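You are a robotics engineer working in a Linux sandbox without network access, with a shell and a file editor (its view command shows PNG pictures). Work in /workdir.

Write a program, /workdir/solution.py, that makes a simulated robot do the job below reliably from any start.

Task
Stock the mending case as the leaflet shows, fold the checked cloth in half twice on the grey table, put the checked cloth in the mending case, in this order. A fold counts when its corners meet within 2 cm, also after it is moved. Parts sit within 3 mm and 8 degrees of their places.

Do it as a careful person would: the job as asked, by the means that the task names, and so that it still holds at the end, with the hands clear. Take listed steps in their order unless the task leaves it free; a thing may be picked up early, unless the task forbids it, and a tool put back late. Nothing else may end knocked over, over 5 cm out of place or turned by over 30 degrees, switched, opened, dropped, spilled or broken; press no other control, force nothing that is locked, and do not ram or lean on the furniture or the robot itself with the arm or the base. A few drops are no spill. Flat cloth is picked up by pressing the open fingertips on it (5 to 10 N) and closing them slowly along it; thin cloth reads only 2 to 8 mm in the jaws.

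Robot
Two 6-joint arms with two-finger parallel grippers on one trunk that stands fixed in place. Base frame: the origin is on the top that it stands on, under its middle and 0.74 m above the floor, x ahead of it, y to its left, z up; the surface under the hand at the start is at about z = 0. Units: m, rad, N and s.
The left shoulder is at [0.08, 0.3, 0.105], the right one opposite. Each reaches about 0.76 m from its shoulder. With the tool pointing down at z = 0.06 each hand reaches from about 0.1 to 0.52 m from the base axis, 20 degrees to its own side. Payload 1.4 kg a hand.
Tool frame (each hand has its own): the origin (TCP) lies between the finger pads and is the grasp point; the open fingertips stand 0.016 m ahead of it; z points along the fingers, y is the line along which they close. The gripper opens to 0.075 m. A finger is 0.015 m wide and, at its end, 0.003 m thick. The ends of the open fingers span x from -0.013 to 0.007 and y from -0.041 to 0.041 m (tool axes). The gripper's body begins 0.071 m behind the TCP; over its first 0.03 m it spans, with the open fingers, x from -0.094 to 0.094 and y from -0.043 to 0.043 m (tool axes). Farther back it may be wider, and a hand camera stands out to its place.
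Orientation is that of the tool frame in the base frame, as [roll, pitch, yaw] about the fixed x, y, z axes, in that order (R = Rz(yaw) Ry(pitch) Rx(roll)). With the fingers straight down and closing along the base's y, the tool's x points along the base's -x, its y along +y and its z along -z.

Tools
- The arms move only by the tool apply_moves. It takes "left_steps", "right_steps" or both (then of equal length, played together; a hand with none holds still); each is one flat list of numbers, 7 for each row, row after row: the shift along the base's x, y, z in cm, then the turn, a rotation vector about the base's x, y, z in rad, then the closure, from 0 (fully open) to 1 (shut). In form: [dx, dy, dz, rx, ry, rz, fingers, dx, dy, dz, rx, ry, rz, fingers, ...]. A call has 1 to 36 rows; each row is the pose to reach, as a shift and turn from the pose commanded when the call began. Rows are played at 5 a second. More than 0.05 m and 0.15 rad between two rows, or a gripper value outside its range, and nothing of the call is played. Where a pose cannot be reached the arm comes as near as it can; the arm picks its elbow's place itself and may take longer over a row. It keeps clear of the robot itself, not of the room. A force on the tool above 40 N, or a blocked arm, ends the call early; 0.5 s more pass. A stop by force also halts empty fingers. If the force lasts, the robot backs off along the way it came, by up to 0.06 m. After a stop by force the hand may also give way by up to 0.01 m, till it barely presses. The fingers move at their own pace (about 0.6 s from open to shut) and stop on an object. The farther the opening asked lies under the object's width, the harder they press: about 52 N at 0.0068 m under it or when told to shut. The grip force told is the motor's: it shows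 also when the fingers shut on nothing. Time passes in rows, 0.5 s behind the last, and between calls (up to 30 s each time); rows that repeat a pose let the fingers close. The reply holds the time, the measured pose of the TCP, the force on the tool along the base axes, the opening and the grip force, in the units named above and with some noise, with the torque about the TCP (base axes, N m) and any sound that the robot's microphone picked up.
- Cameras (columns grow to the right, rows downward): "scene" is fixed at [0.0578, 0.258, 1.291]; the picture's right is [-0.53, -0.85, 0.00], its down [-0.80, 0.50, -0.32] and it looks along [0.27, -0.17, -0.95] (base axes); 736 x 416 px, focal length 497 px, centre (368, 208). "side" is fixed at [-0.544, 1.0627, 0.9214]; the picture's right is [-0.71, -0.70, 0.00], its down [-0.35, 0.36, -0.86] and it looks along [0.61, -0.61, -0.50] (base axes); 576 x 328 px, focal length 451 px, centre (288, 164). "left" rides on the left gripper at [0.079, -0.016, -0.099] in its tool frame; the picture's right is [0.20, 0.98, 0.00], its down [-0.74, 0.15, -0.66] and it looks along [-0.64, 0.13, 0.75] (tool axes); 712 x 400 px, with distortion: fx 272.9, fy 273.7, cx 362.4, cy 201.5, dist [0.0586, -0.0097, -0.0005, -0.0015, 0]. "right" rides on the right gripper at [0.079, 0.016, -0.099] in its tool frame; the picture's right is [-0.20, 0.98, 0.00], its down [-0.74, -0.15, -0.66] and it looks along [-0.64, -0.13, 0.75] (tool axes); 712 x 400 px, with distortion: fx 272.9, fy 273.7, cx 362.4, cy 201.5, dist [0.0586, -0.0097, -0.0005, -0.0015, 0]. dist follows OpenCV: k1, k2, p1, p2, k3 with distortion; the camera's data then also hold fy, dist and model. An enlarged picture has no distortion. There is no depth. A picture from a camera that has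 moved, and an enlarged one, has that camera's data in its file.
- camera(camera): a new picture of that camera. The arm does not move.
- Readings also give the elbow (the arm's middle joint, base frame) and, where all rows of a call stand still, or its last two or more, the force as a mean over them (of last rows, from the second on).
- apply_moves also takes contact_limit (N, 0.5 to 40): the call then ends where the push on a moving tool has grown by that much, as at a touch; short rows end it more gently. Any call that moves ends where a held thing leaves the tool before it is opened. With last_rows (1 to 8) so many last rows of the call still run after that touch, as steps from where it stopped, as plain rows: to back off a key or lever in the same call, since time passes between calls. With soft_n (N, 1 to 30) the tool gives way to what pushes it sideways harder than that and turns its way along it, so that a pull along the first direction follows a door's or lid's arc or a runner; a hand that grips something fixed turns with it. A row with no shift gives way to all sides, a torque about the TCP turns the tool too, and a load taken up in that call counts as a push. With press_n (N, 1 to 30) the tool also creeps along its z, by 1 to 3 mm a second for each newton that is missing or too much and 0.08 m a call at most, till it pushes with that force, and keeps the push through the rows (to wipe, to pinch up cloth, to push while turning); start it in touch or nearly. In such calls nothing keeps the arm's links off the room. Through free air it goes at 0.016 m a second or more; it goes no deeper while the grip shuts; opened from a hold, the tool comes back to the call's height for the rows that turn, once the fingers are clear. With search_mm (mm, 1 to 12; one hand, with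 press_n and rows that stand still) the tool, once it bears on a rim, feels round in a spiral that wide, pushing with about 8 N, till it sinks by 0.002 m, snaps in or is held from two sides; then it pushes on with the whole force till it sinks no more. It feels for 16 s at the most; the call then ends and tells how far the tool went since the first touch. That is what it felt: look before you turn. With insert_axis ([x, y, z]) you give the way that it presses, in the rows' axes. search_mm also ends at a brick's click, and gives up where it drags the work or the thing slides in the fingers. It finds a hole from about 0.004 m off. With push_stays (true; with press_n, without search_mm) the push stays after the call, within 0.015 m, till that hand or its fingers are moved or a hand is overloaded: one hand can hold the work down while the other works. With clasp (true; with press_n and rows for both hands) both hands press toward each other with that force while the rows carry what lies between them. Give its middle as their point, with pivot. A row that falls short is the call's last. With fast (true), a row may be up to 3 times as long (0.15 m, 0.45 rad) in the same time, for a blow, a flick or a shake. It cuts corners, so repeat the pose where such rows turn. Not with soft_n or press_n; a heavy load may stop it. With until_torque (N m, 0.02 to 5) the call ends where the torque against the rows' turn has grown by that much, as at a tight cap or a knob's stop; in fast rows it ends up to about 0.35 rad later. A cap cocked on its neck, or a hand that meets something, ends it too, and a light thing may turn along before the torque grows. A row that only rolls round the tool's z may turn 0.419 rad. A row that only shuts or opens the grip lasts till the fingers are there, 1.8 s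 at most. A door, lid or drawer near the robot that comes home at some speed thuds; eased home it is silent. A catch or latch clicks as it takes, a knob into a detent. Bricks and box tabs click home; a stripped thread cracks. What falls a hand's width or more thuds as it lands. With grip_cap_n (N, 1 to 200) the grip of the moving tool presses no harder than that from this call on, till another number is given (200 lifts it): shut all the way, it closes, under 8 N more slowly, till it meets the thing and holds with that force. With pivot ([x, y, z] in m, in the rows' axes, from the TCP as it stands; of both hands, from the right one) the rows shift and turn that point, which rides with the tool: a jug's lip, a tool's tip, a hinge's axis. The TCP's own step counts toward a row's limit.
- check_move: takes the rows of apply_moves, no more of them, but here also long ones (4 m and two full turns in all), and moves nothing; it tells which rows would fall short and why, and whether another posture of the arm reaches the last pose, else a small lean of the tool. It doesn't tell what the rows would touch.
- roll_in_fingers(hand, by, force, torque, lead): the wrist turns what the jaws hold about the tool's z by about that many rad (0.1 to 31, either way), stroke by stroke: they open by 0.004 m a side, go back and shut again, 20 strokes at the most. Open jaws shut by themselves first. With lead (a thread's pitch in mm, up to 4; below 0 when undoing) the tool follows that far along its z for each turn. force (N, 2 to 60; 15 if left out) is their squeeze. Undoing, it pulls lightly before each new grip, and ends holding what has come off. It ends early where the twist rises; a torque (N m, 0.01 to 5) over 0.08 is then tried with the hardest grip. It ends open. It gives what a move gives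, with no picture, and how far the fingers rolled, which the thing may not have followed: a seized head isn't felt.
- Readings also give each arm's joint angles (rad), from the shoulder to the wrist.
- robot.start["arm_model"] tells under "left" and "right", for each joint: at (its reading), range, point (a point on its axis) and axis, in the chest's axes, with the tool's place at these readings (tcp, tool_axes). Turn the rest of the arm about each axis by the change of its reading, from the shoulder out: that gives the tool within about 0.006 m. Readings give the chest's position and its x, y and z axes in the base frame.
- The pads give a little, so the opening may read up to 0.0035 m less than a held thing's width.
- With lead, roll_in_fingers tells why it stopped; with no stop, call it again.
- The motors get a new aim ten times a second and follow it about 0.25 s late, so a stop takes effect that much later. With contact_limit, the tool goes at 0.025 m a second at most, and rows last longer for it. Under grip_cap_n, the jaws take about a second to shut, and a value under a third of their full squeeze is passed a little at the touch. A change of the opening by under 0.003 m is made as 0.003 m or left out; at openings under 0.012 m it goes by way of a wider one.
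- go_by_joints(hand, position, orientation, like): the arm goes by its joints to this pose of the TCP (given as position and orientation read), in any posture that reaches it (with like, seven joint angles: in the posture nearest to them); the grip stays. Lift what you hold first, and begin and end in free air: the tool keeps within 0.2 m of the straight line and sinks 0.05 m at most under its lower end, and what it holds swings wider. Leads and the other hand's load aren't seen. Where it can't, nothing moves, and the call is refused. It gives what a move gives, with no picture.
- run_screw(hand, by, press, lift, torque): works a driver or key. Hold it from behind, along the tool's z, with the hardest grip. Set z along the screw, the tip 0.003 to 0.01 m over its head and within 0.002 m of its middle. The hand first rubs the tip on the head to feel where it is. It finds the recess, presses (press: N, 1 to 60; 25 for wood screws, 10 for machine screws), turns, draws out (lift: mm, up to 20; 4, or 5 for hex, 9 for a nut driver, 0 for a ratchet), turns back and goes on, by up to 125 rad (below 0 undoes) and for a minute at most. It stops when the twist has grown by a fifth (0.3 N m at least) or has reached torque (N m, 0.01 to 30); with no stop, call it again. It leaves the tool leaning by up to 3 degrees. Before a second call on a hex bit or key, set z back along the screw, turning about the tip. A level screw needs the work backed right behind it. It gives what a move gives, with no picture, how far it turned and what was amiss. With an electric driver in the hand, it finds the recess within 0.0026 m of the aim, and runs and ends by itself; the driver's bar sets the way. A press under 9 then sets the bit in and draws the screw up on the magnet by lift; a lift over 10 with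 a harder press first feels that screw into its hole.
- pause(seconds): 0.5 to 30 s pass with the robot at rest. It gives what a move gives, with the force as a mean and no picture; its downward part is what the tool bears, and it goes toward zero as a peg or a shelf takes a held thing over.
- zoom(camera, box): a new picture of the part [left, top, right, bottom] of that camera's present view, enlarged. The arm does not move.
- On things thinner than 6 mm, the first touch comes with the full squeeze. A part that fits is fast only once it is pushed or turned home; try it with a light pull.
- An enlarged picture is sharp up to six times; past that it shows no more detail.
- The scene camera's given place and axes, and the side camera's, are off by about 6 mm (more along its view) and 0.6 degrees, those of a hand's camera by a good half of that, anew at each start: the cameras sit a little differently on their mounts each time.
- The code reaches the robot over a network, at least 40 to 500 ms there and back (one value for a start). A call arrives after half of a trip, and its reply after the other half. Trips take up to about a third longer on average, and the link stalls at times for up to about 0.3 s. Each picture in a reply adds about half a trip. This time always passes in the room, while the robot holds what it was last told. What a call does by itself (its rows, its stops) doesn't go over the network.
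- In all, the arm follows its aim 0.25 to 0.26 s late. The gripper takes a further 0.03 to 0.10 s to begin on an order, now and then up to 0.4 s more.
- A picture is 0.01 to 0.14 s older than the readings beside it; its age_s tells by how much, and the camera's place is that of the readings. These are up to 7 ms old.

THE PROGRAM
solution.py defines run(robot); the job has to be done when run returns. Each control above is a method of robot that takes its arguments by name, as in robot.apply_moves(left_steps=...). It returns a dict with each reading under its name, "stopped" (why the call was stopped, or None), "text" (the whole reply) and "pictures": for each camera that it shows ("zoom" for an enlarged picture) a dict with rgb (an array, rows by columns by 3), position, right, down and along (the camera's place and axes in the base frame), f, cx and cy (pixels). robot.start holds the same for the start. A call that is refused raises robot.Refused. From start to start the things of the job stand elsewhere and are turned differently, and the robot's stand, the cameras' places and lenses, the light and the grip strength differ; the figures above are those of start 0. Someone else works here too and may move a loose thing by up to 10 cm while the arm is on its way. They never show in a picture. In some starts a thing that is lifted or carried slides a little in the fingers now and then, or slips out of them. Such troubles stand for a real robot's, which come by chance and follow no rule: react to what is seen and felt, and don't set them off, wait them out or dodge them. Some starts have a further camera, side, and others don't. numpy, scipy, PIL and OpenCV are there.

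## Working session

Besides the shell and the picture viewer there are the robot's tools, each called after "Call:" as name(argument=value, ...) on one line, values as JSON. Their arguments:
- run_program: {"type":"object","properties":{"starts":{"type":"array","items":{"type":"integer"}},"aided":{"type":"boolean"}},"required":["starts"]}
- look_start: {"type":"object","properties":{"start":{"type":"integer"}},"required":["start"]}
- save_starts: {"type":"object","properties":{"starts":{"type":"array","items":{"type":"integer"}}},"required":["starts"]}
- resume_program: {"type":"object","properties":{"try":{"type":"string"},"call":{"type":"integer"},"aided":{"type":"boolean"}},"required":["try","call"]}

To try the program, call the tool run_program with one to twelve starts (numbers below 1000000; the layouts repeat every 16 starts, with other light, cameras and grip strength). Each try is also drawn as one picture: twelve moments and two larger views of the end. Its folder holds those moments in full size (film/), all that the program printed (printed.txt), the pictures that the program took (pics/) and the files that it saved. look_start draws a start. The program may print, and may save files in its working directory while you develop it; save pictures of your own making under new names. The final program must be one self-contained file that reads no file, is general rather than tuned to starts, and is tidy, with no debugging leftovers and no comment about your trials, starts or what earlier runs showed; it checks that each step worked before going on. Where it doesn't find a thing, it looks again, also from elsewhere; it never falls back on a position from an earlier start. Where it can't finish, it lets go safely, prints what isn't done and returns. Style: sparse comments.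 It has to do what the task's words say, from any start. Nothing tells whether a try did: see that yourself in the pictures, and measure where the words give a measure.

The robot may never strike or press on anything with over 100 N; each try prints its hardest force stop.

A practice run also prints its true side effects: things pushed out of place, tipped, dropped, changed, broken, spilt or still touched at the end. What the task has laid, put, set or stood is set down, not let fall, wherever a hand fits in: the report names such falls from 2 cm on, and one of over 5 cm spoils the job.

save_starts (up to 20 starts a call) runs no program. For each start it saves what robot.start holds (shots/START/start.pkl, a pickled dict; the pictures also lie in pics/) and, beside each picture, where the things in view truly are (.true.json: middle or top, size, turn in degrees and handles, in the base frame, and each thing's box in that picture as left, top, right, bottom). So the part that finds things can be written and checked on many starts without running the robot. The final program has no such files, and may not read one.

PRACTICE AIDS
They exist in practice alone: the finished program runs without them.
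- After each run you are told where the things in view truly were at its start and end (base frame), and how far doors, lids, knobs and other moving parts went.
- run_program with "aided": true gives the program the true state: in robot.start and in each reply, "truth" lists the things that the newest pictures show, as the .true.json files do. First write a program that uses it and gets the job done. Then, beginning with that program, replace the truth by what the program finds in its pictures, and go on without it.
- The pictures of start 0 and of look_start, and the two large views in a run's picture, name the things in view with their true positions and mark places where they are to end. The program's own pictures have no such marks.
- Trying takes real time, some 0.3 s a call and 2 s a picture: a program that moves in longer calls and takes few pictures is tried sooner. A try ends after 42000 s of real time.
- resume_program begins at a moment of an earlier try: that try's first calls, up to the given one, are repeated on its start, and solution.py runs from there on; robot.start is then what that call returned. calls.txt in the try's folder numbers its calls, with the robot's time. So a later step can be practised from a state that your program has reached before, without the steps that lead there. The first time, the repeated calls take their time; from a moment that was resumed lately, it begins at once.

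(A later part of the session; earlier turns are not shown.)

```bash
cd /workdir && grep -n -B1 -A10 "^def body_distance" src/*.py | cut -d- -f3-; grep -n "^BODY\|^MAST" -A2 src/*.py | cut -c1-200; cat devlib.py | head -30; cat > t114.py <<'E'
from devlib import *
import solution as S
from solution import *
f=load_state(open('runs/180_start412/state_ready2.pkl','rb').read())
for x in (.22,.23,.24,.25,.26,.285):
  for y in (.135,.145,.155):
    s=Sheet(pose(np.array([x,y,0]),rot(-PI/2*Z)),[.172,.345]); a=s.points(-.008)+.012*Z
    print(x,y,'%.3f %.3f'%(f.room.distance(a).min(),body_distance(a).min()),end=' | ')
  print()
E
python3 t114.py
```

```text
src/3_room.py:18:def body_distance(points):
    """Distance to the robot's fixed parts."""
    near = [rod_distance(points, np.array([-.015, 0, 0]), Z, .05, .1),
            rod_distance(points, np.array([-.015, 0, .05]), unit(Z - .15 * X), .04, .9)]
    near += [box_distance(points - flat(place(root)), [-.036, -.1, 0], [.036, .1, .075]) for root in ROOTS.values()]
    return np.min(near, 0)


def self_clearance(side, joints, balls):
    """Room between a hand and the robot's body, its own shoulder and its upper arm."""
    frames = links(ROOTS[side], joints)
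src/5_robot.py:10:MAST = np.vstack([np.linspace([0, 0, .02, .05], [-.005, 0, .1, .04], 3),
src/5_robot.py-11-                  np.linspace([-.015, 0, .13, .035], [-.16, 0, .54, .035], 14),
src/5_robot.py-12-                  [[-.16, 0, .59, .04], [-.16, 0, .69, .04], [-.125, .025, .655, .055], [-.125, -.025, .655, .055]]])
import glob,pickle,json,sys,time
from mont import mont
def dev(*a,level=1,**k):
    if level<=VERB: print(*[np.round(x,4) if isinstance(x,(np.ndarray,float,np.floating)) else x for x in a])
VERB=1
for f in sorted(glob.glob('/workdir/src/[0-9]*.py')): exec(compile(open(f).read(),f,'exec'))
np.set_printoptions(precision=4,suppress=True,linewidth=200)
def picframe(p): return pose(p['position'],Rotation.from_matrix(np.array([p['right'],p['down'],p['along']]).T).as_matrix())
def shot(i,name='scene'):
    p=pickle.load(open(f'/workdir/shots/{i}/start.pkl','rb'))['pictures'][name]; rgb=p['rgb']
    if 'dist' in p:
        K=np.array([[p['f'],0,p['cx']-.5],[0,p['fy'],p['cy']-.5],[0,0,1]]); K2=K.copy(); K2[1,1]=p['f']; rgb=cv2.undistort(rgb,K,p['dist'],None,K2)
    return View(rgb,p['f'],(p['cx'],p['cy']),picframe(p),tint(grey_of(rgb))-TABLE_TINT)
def truth(i):
    T={}
    for j in range(i%16,36,16):
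      for f in glob.glob(f'/workdir/shots/{j}/pics/*.true.json'):
        for t in json.load(open(f))['things']: T[(t['name'],tuple(t.get('centre',t.get('top'))))]=t
    return list(T.values())
def bgr(v): return np.ascontiguousarray(v.rgb[...,::-1].astype(np.uint8))
def dots(im,uv,col=(0,255,0),r=0):
    for u,v in uv.reshape(-1,2):
        if 0<=u<im.shape[1]-1 and 0<=v<im.shape[0]-1: cv2.circle(im,(int(round(u)),int(round(v))),r,col,-1)
    return im
def truecase(i):
    tr=[t for t in truth(i) if t['name']=='mending case' and 'top' in t][0]['top']; return pose([tr[0]-.18,tr[1],0])
def trueparts(i):
    T=[t for t in json.load(open(f'/workdir/v/parts.json'))[str(i%16)].items()]
    return {k:np.array(v+[0.]) for k,v in T}
def fingers_in_camera(gap,mount=CAMERA):
0.22 0.135 0.078 -0.012 | 0.22 0.145 0.088 -0.012 | 0.22 0.155 0.098 -0.012 | 
0.23 0.135 0.078 -0.012 | 0.23 0.145 0.088 -0.012 | 0.23 0.155 0.098 -0.012 | 
0.24 0.135 0.078 -0.012 | 0.24 0.145 0.088 -0.012 | 0.24 0.155 0.098 -0.012 | 
0.25 0.135 0.078 -0.011 | 0.25 0.145 0.088 -0.011 | 0.25 0.155 0.098 -0.011 | 
0.26 0.135 0.078 -0.000 | 0.26 0.145 0.088 -0.000 | 0.26 0.155 0.098 -0.000 | 
0.285 0.135 0.078 0.024 | 0.285 0.145 0.088 0.024 | 0.285 0.155 0.098 0.024 | 
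```

```bash
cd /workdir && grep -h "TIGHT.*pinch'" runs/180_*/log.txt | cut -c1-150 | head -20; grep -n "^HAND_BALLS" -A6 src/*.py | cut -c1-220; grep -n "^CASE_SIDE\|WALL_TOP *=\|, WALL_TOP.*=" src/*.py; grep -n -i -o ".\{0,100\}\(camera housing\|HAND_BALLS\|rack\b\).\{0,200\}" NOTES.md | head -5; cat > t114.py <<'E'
from devlib import *
import solution as S
from solution import *
f=load_state(open('runs/180_start412/state_ready2.pkl','rb').read())
for x in (.23,.26):
  for y in np.arange(.09,.22,.01):
    s=Sheet(pose(np.array([x,y,0]),rot(-PI/2*Z)),[.1665,.333]); F=SecondFold(f.rig,s); a=f.rig.right
    print('%.2f:%.0f'%(y,1000*a.clearance([F.tool(a,.012,.01)],.036,alone=True)[0]-10),end=' ')
  print()
E
python3 t114.py
```

```text
119 212s  TIGHT r ['fold', 'make', 'take_up', 'pinch'] -3 [ 0.5  -0.03  0.02] own 211 range 0.5
123 214s  TIGHT r ['fold', 'make', 'take_up', 'pinch'] -3 [ 0.5  -0.03  0.02] own 211 range 0.5
125 217s  TIGHT r ['make', 'take_up', 'pinch', 'squeeze'] -3 [ 0.5  -0.03  0.02] own 206 range 0.43
129 221s  TIGHT r ['make', 'take_up', 'pinch', 'carry'] 2 [ 0.5  -0.02  0.02] own 199 range 0.38
249 455s  TIGHT r ['fold', 'make', 'take_up', 'pinch'] 5 [ 0.38 -0.08  0.03] own 212 range 0.56
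253 457s  TIGHT r ['fold', 'make', 'take_up', 'pinch'] 7 [ 0.37 -0.08  0.03] own 209 range 0.54
255 460s  TIGHT r ['make', 'take_up', 'pinch', 'squeeze'] 5 [ 0.36 -0.08  0.03] own 209 range 0.53
259 464s  TIGHT r ['make', 'take_up', 'pinch', 'carry'] 7 [ 0.36 -0.08  0.04] own 210 range 0.56
204 302s  TIGHT r ['fold', 'make', 'take_up', 'pinch'] 8 [ 0.42 -0.15  0.03] own 209 range 0.54
208 303s  TIGHT r ['fold', 'make', 'take_up', 'pinch'] 8 [ 0.41 -0.15  0.03] own 207 range 0.51
210 305s  TIGHT r ['make', 'take_up', 'pinch', 'squeeze'] 8 [ 0.41 -0.15  0.03] own 206 range 0.5
214 309s  TIGHT r ['make', 'take_up', 'pinch', 'carry'] 11 [ 0.4  -0.15  0.04] own 207 range 0.53
126 190s  TIGHT r ['fold', 'make', 'take_up', 'pinch'] 2 [ 0.51 -0.01  0.03] own 212 range 0.52
130 192s  TIGHT r ['fold', 'make', 'take_up', 'pinch'] 2 [ 0.51 -0.01  0.03] own 212 range 0.52
132 193s  TIGHT r ['make', 'take_up', 'pinch', 'squeeze'] 2 [ 0.52 -0.01  0.03] own 211 range 0.45
136 197s  TIGHT r ['make', 'take_up', 'pinch', 'carry'] 6 [ 0.5  -0.01  0.03] own 206 range 0.4
342 527s  TIGHT r ['fold', 'make', 'take_up', 'pinch'] 7 [ 0.38 -0.07  0.03] own 213 range 0.6
346 529s  TIGHT r ['fold', 'make', 'take_up', 'pinch'] 8 [ 0.36 -0.07  0.03] own 211 range 0.58
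348 530s  TIGHT r ['make', 'take_up', 'pinch', 'squeeze'] 4 [ 0.35 -0.07  0.03] own 210 range 0.57
352 534s  TIGHT r ['make', 'take_up', 'pinch', 'carry'] 7 [ 0.36 -0.07  0.04] own 211 range 0.6
src/1_geometry.py:196:HAND_BALLS = np.vstack([
src/1_geometry.py-197-    grid(np.linspace(-.083, -.005, 4), np.linspace(-.038, .038, 4), [-.079], [.015]),
src/1_geometry.py-198-    grid([-.044], [0], [-.11, -.14, -.166], [.036]),
src/1_geometry.py-199-    grid(np.linspace(0, .065, 6), [.013], [-.112], [.008]),
src/1_geometry.py-200-    [[.091, .019, -.111, .019]]])
src/1_geometry.py-201-LINK_BALLS = (grid([0], [0], np.linspace(0, .264, 9), [.042]),
src/1_geometry.py-202-              np.linspace([0, 0, .03, .05], [.245, 0, .06, .04], 7),
src/2_vision.py:188:BOARD, WALL_TOP, TRAY_FLOOR = .011, .026, .005
0.09:4 0.10:4 0.11:4 0.12:4 0.13:4 0.14:4 0.15:4 0.16:4 0.17:4 0.18:4 0.19:4 0.20:4 0.21:4 
0.09:4 0.10:4 0.11:4 0.12:4 0.13:4 0.14:4 0.15:4 0.16:4 0.17:4 0.18:4 0.19:4 0.20:4 0.21:-1010 
```

```bash
cd /workdir && cat > e.py <<'E'
from ed import *
f='7_cloth.py'
sub(f,"self.arrange(self.beside + [min(.285, .23 - .7 * self.beside[1]), .125, 0], -PI / 2)","self.arrange(np.minimum([.263, .125, 0] + self.beside[1] * (Y - .3 * X), [.285, .11, 0]), -PI / 2)")
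sub(f,"""        for part in (turn, .75 * turn, turn / 2, 0):
            drift, left_over = rot(-part / 2 * Z) @ (goal - middle) / np.sinc(part / 2 / PI), .12 * abs(turn - part)
""","""        for part, detour in product(turn * np.array([1, .75, .5, 0]), np.outer([0, .02, .06], X + .6 * Y)):
            drift = rot(-part / 2 * Z) @ (goal + detour - middle) / np.sinc(part / 2 / PI)
            left_over = .12 * abs(turn - part) + .5 * norm(detour)
""")
E
python3 e.py; cat > t115.py <<'E'
from devlib import *
import re
exec(open('src/dev_hooks.py').read().split('def load_state')[1].join(['def load_state','']).split('\ndef ')[0])
for r in sorted(glob.glob('runs/*/state_fold1.pkl')):
    if not re.search(sys.argv[1],r): continue
    f=load_state(open(r,'rb').read()); f.sheet=f.sheet.facing(X); goal=np.minimum([.263, .125, 0] + f.beside[1] * (Y - .3 * X), [.285, .11, 0]); out=[]; t=time.time()
    if sys.argv[2:]: f.sheet.frame=planar(np.array([.226,.148,.13]))
    def slide(goal,turn):
        m,w=next(f.plan_slides(goal,turn)); f.sheet.frame=m[-1]@f.sheet.frame; out.append(''.join(a.side[0] for a in w)+' '+' '.join(repr(f.sheet).replace('[',' ').replace(']',' ').split()[1:4]))
    f.slide=slide
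    try: f.arrange(goal,-PI/2)
    except Exception as e: out.append(repr(e))
    print(r[5:-16],goal[:2].round(3),' | '.join(out),'%.1fs'%(time.time()-t))
E
python3 t115.py '180_|177_start50[128]'; python3 t115.py '181_start41[45]' x
```

```text
177_start501 [0.26 0.11] lr 320. 146. -1.20 | lr 260. 110. -1.57 1.6s
177_start502 [0.26 0.11] lr 320. 146. -1.57 | l 260. 110. -1.57 1.6s
177_start508 [0.259 0.11 ] lr 319. 146. -1.20 | lr 259. 110. -1.57 1.6s
180_start400 [0.261 0.11 ] lr 321. 146. -1.57 | l 261. 110. -1.57 1.6s
180_start401 [0.285 0.042] lr 285. 42. -1.57 0.6s
180_start403 [ 0.285 -0.01 ] lr 305. 2. -1.57 | r 285. -10. -1.57 1.4s
180_start404 [ 0.285 -0.011] lr 285. -11. -1.57 0.6s
180_start405 [0.258 0.11 ] lr 318. 146. -1.19 | lr 258. 110. -1.57 1.7s
180_start406 [0.26 0.11] lr 320. 146. -1.19 | lr 260. 110. -1.57 1.6s
180_start408 [0.278 0.074] lr 278. 74. -1.57 0.5s
180_start409 [0.285 0.015] lr 285. 15. -1.57 0.6s
180_start410 [0.279 0.071] lr 279. 71. -1.57 0.6s
180_start412 [0.26 0.11] lr 320. 146. -1.19 | lr 260. 110. -1.57 1.7s
180_start414 [0.26 0.11] lr 320. 146. -1.20 | lr 260. 110. -1.57 1.7s
180_start415 [0.26 0.11] lr 320. 146. -1.20 | lr 260. 110. -1.57 1.6s
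181_start414 [0.26 0.11] l 288. 54. -1.15 | lr 260. 110. -1.57 1.0s
181_start415 [0.26 0.11] l 308. 66. -1.15 | lr 260. 110. -1.57 0.9s
```

```bash
cd /workdir && cat > e.py <<'E'
from ed import *
f='7_cloth.py'
sub(f,"np.outer([0, .02, .06], X + .6 * Y)","np.outer([0, .014, .04], abs(turn) * (X + .6 * Y))")
E
python3 e.py; cat > t116.py <<'E'
import f18,re,sys,numpy as np
f=lambda v:','.join('%d'%round(x) for x in v); R=[]
for d in f18.load(sys.argv[1]):
    N=d['N']; roll=[float(x) for x in re.findall(r'NOTE roll \S+ (\S+)',d['text'])]; mid=lambda a:a[1:3].mean(0)
    if not roll or len(d['gap'])>1: continue
    o=N['open'][-3:]; dn=N['down'][-1]; seq=[N['low'][-1],*N['pull'],dn,*o]
    R.append((d['fold'][:2,0].mean(),f"{d['name']:8s} towed {f(roll):14s} true {f(-np.diff([mid(a)[0] for a in seq])):26s} L{(dn[5]-mid(dn))[0]:.0f} o {f([(o[0][k]-mid(o[0]))[0] for k in (0,3)]):8s} F {f(d['fold'][:2,0]):8s} M{f18.M(d['fold']):.0f}"))
for r in sorted(R): print(r[1])
E
python3 t116.py '17[789]|18'
```

```text
177/504  towed 0,7,1          true 0,7,0,2,0,-13,-4           L18 o -14,-27  F -22,-29  M33
179/13   towed 4,1,3          true 0,1,2,0,0,-15,-5           L14 o -6,-39   F -9,-41   M45
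181/406  towed -6,9,2         true 1,9,0,0,0,0,-7             L21 o 0,-28    F -20,-28  M30
179/45   towed 8,4,2,2        true 6,2,4,2,0,0,-14,-2         L18 o -4,-21   F -14,-22  M25
181/414  towed 13,-2,7,3      true 6,0,6,2,0,0,-13,-3         L18 o -12,-13  F -23,-13  M29
177/501  towed 12,-1,2,-1     true 11,0,0,0,2,-1,-15,-6       L21 o -8,-20   F -13,-20  M23
177/506  towed -1,2,0         true 0,2,0,0,0,-16,0            L15 o 6,-22    F -6,-24   M29
179/109  towed 20,-2,0,1      true 12,0,0,0,0,0,-16,-4        L14 o -6,-14   F -14,-16  M21
181/410  towed 6,14,-1,0      true 8,13,0,0,0,0,-16,-5        L18 o 4,-6     F 0,-29    M33
180/410  towed -1,13,1,-1     true 2,6,0,0,-3,1,-15,-4        L11 o 6,-10    F -11,-15  M29
180/404  towed -3,0,0         true 0,1,1,0,0,-14,-5           L22 o -2,-12   F -8,-16   M19
178/77   towed -2,2,-1        true 0,0,0,0,-1,-11,-4          L19 o -10,-8   F -9,-7    M15
177/509  towed -2,-1,0        true 0,0,0,0,0,-15,-3           L14 o 15,5     F 11,-24   M36
178/6    towed 2,0,0          true 0,0,1,0,0,-16,-6           L19 o 3,-4     F -8,-6    M19
178/9    towed 1,-1,2         true 0,0,0,0,0,-18,-5           L14 o 2,-6     F -5,-7    M15
181/405  towed 6,7,3,1        true 3,6,5,0,2,0,-16,-4         L24 o 6,-4     F -7,-5    M15
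179/0    towed 4,0,0          true 0,0,0,0,0,-12,-4           L19 o 0,-6     F -5,-6    M13
178/189  towed 4,-2,1         true 0,0,0,0,0,-15,-4           L14 o 2,-6     F -4,-6    M13
177/505  towed -12,-2         true 0,0,-1,0,-16,0             L18 o 2,-4     F -2,-6    M17
178/61   towed 0,-1,1         true 0,0,0,2,0,-14,-6           L22 o 0,-4     F -4,-4    M13
180/400  towed 5,-2,4         true 0,0,3,0,0,-14,-6           L17 o 7,-5     F -1,-6    M11
178/29   towed 7,1,1          true 4,0,2,0,-1,-14,-2          L16 o 2,-5     F 0,-6     M14
177/507  towed -3,-1,1        true 0,0,2,0,0,-14,-6           L22 o 4,-4     F 0,-5     M11
178/93   towed 6,0,1          true 2,0,2,-2,1,-16,-6          L10 o 2,-6     F 0,-6     M14
178/45   towed -6,-1,1        true 0,0,2,-1,0,-12,-6          L18 o 5,-2     F -1,-3    M12
180/415  towed 2,-1,0         true 0,0,0,0,0,-14,-8           L19 o 5,-7     F 2,-6     M23
181/404  towed -1,0,-1        true 0,0,0,-3,1,-13,-6          L14 o 4,-4     F 0,-4     M13
177/407  towed -2,-1,-1       true 0,0,0,2,0,-14,-6           L24 o 5,-6     F 3,-5     M16
181/415  towed 1,2,4,1        true 0,2,5,0,1,0,-15,-4         L20 o 2,0      F -2,0     M11
180/412  towed 4,-2,-2        true 0,0,0,-2,1,-14,-6          L17 o 5,2      F 0,-1     M13
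180/401  towed -1,4,2         true 1,4,2,0,0,-18,-5           L16 o 7,0      F 2,-1     M12
180/409  towed -6,3,4         true 1,4,1,0,0,-15,-6           L13 o 8,-1     F 2,-2     M16
177/500  towed -3,1,0         true 0,0,0,0,0,-12,-8           L19 o 6,0      F 2,0      M13
178/109  towed -5,0,2         true 0,0,0,0,0,-17,-6           L18 o 6,0      F 4,-2     M16
179/6    towed 5,-1,1         true 0,0,0,-1,0,-18,-4          L16 o 4,-2     F 3,-1     M14
179/77   towed -1,1,2         true 0,2,0,4,0,-12,-4           L22 o 12,-4    F 10,-8    M18
180/408  towed 5,3,1          true 2,4,0,0,0,-15,-6           L16 o 11,0     F 2,0      M13
180/414  towed 2,5,1          true 0,7,0,0,0,-14,-2           L20 o 12,-2    F 5,-3     M15
181/409  towed -5,4,1         true 1,4,0,-1,0,-14,-4          L18 o 6,-2     F 4,-2     M14
178/0    towed -4,3,3         true 0,1,4,0,0,-13,-7           L20 o 17,-11   F 15,-12   M27
180/406  towed -5,0,2         true 0,0,0,1,0,-16,-4           L20 o 8,0      F 3,0      M14
177/502  towed -3,1,0         true 0,2,0,0,0,-12,-6           L14 o 8,2      F 0,4      M22
179/93   towed 4,-1,-1        true 0,0,0,0,0,-15,-3           L17 o 8,-4     F 8,-3     M17
180/403  towed 10,-3,4,2      true 6,0,3,3,0,8,-12,-6         L18 o 10,5     F 5,1      M17
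180/405  towed 6,6,6,2        true 1,6,6,3,-1,0,-14,-5        L16 o 10,0     F 6,1      M15
181/412  towed 2,-1,4         true 0,0,2,0,0,-13,-6           L20 o 10,4     F 6,2      M16
179/2    towed -3,-2,2        true 0,0,0,-2,0,-12,-4          L20 o 9,3      F 8,2      M17
181/400  towed 1,-2,2         true 0,0,0,0,0,-14,-5           L19 o 11,3     F 11,2     M20
181/401  towed 10,-2,1        true 4,0,1,0,0,-14,-4           L18 o 11,4     F 12,4     M21
178/13   towed -3,-6,1        true -1,-2,0,0,0,-14,-4         L22 o 20,-2    F 18,-2    M21
178/2    towed -5,-1,3        true 0,0,0,0,0,-15,-2           L20 o 13,7     F 13,8     M19
181/403  towed -1,1,-1        true 0,2,0,0,1,-14,-6           L22 o 20,2     F 18,3     M23
```

```bash
cd /workdir; python3 vw.py "dev_look:r:3:0,0,.75 dev_look:r:4:0,0,.75 dev_look:l:4:.25,0,.75 dev_step:r:0:0,0,.75 dev_step:l:0:.25,0,.75" 181/406 181/414 181/410 179/45 179/13 180/404 180/408 181/400
```

```text
(no output)
```

View /workdir/v/a.png

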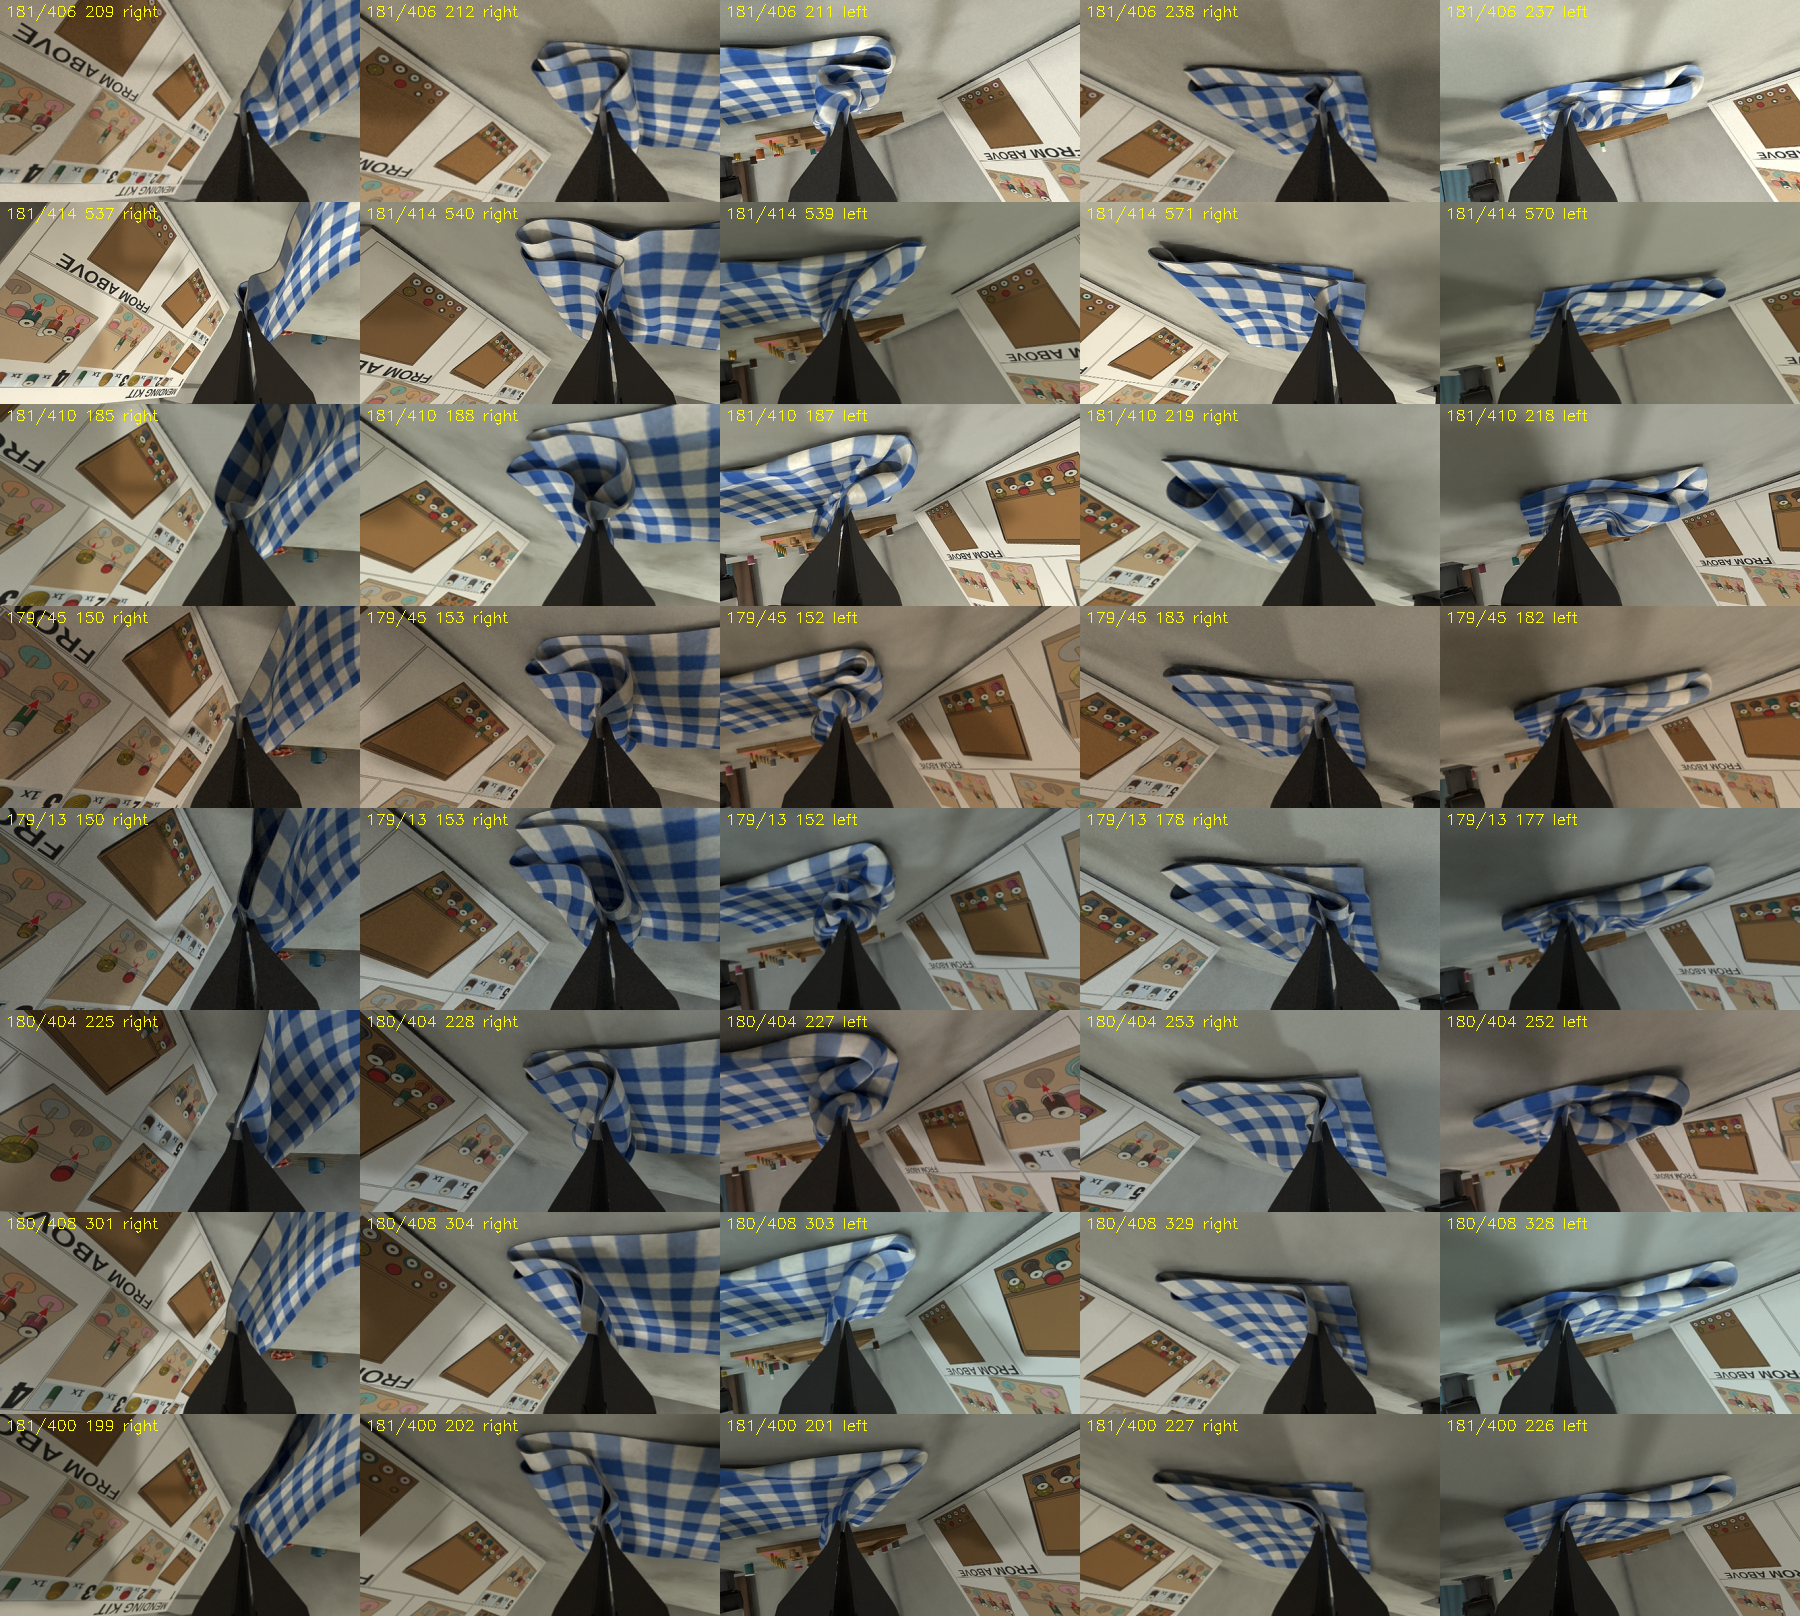

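```bash
cd /workdir; cat > t117.py <<'E'
import f18,sys,numpy as np
R=[]
for d in f18.load(sys.argv[1]):
    N=d['N']; mid=lambda a:a[1:3].mean(0)
    R.append([x for k in ('high','low') for x in (mid(N[k][-1])[0],*(N[k][-1][5]-mid(N[k][-1])))])
print(np.mean(R,0).round(),np.std(R,0).round(1))
E
python3 t117.py '179|18'
```

```text
[247. 203.  51. 162. 247. 118.  51.  46.] [ 8.8  8.9 11.4  3.8  9.4  9.2 12.   2.2]
```

```bash
cd /workdir && for n in 138 139 140 141 142 148 153 160 166 172; do d=$(ls -d runs/${n}_* | head -1); echo "== $n"; sed -n '/^class SecondFold/,/^class Folder/p' $d/solution.py | sed -n '/def make/,/stroke/p' | grep -E "self.go|square_up|settle" | tr -s ' ' | cut -c1-170; done
```

```text
== 138
 self.go((.05, .08))
 self.square_up(beside + [.28, .16, 0])
 self.go((-.14, .17, .3), (-.18, .17, .5))
 self.go((-.09, .12, .3))
 self.go((-.06, .05, .3))
 self.go((-.025, .04, .3), (-.004, .016, .35))
 self.settle(0, .01, .35)
== 139
 self.go((.05, .08))
 self.square_up(beside + [.28, .16, 0])
 self.go((-.14, .17, .3), (-.18, .17, .5))
 self.go(T['mid'])
 self.go(T['low'])
 self.go(*T['last'])
 self.settle(0, .01, T['tilt2'])
== 140
 self.go((.05, .08))
 self.square_up(beside + [.28, .16, 0])
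 self.go((-.14, .17, .3), (-.18, .17, .5))
 self.go(T['mid'])
 self.go(T['low'])
 self.go(*T['last'])
 self.settle(0, .01, T['tilt2'])
== 141
 self.go((.05, .08))
 self.square_up(beside + [.28, .16, 0])
 self.go((-.14, .17, .3), (-.18, .17, .5))
 self.go(T['mid'])
 self.go(T['low'])
 self.settle(*stop)
 self.settle(0, .01, T['tilt2'])
== 142
 self.go((.05, .08))
 self.square_up(beside + [.28, .16, 0])
 self.go((-.14, .17, .3), (-.18, .17, .5))
 self.go((-.14, .11, .4))
 self.go((-.085, .05, self.TILT))
 self.go((self.LANDING - .042, .03, self.TILT))
 self.settle(onward, .01, self.TILT)
== 148
 self.go((.05, .08))
 self.square_up(beside + [.28, .16, 0])
 self.go((-.14, .17, .3), (-.18, .17, .5))
 self.go((-.14, .11, .4))
 self.go((-.085, .05, self.TILT))
 self.go((self.LANDING - .042, .03, self.TILT))
 self.settle(onward, .01, self.TILT)
== 153
 self.go((.05, .08))
 self.square_up(beside + [.28, .16, 0])
 self.go((-.14, .17, .3), (-.18, .17, .5))
 self.go((-.14, .11, .4))
 self.go((-.085, .05, self.TILT))
 self.go((self.LANDING - .042, .03, self.TILT))
 self.settle(onward, .01, self.TILT)
== 160
 self.go((.05, .08))
 self.square_up(beside + [.28, .16, 0])
 self.go((-.14, .17, .3), (-.18, .17, .5))
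 self.go((-.14, .11, .4))
 self.go((-.085, .05, self.TILT))
 self.go((self.LANDING - .042, .03, self.TILT))
 self.settle(onward, .01, self.TILT)
== 166
== 172
 self.go((.05, .08))
 self.square_up(beside + [.28, .16, 0])
 self.go((-.14, .17, .3), (-.18, .17, .5))
 self.go((-.14, .11, .4))
 self.go((-.085, .05, self.TILT))
 self.go((-.069, .03, self.TILT))
 self.settle(self.LANDING, .01, self.TILT)
sed: can't read /solution.py: No such file or directory
```

```bash
cd /workdir && cat > e.py <<'E'
from ed import *
f='7_cloth.py'
sub(f,"TILT, LANDING = .35, -.0225","TILT, LANDING = .35, -.02")
sub(f,"np.add(self.INSETS, [-.001, .001])","np.add(self.INSETS, [-.002, .002])")
sub(f,"self.go((-.069, .03, self.TILT))","self.go(*self.NEAR)")
sub(f,"    DOWN = (-.14","    NEAR = (-.069, .03, TILT),\n    DOWN = (-.14")
sub(f,"        self.go(*self.DOWN)\n        dev_look(self.arms)  #D\n","        for stop in self.DOWN: self.go(stop); dev_look(self.arms)  #D\n        if 0:  #D\n            self.go(*self.DOWN)\n")
E
python3 e.py && cat > x/var.py <<'E'
C=dict(look=1,stow=1,DOWN=((-.185,.115,.3),(-.15,.112,.35),(-.11,.095,.35),(-.085,.075,.35)),NEAR=((-.085,.05,.35),(-.069,.035,.35)))
D=dict(look=1,stow=1,DOWN=((-.155,.135,.3),(-.13,.13,.4),(-.11,.12,.5),(-.085,.1,.5)),NEAR=((-.09,.065,.5),(-.069,.035,.35)))
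VAR={**{n:C for n in (406,410,45,415,0,403)},**{n:D for n in (414,13,404,109,405,401)}}
E
python3 bx.py x/var.py x/c20.py && python3 -u mock.py 0 | grep -v TIGHT | grep -E "splays|STATE|Refus|CRASH" | cut -c1-200
```

```text
2704 linesTraceback (most recent call last):
  File "solution.py", line 2690, in run
    n,rig=ready(robot); T.update(VAR.get(n,{})); dev('VAR',VAR.get(n))
          ~~~~~^^^^^^^
  File "solution.py", line 2678, in ready
    for a in rig.arms: a.take_reading(); a.aim=a.read_pose; a.opening=OPEN; a.retake_aim()
                                                                            ~~~~~~~~~~~~^^
  File "solution.py", line 1198, in retake_aim
    self.rig.call('go_by_joints', hand=self.side, position=self.read('position').tolist(),
    ~~~~~~~~~~~~~^^^^^^^^^^^^^^^^^^^^^^^^^^^^^^^^^^^^^^^^^^^^^^^^^^^^^^^^^^^^^^^^^^^^^^^^^
                  orientation=self.read('orientation').tolist(), like=self.read('joint angles').tolist())
                  ^^^^^^^^^^^^^^^^^^^^^^^^^^^^^^^^^^^^^^^^^^^^^^^^^^^^^^^^^^^^^^^^^^^^^^^^^^^^^^^^^^^^^^^
  File "solution.py", line 1300, in call
    note_call(self, control, arguments, reply)  #D
    ~~~~~~~~~^^^^^^^^^^^^^^^^^^^^^^^^^^^^^^^^^
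  File "solution.py", line 2581, in note_call
    D['n'] += 1; D['clock'] = reply.get('clock', D['clock'])
    ~^^^^^
KeyError: 'n'

During handling of the above exception, another exception occurred:

Traceback (most recent call last):
  File "/workdir/mock.py", line 38, in <module>
    G['run'](Robot()); print('==',n); os.system("grep -v '^[0-9]* [0-9]*s    ' log.txt | grep -E 'TIGHT|CRASH|slide|END|TROUBLE' | cut -c1-210")
    ~~~~~~~~^^^^^^^^^
  File "solution.py", line 2704, in run
    except Exception as e: dev('CRASH',repr(e),[(x.name,x.lineno) for x in traceback.extract_tb(e.__traceback__)])
                           ~~~^^^^^^^^^^^^^^^^^^^^^^^^^^^^^^^^^^^^^^^^^^^^^^^^^^^^^^^^^^^^^^^^^^^^^^^^^^^^^^^^^^^^
  File "solution.py", line 2566, in dev
    if D['log'] is None: D['log'] = open('log.txt', 'w')
       ~^^^^^^^
KeyError: 'log'
```

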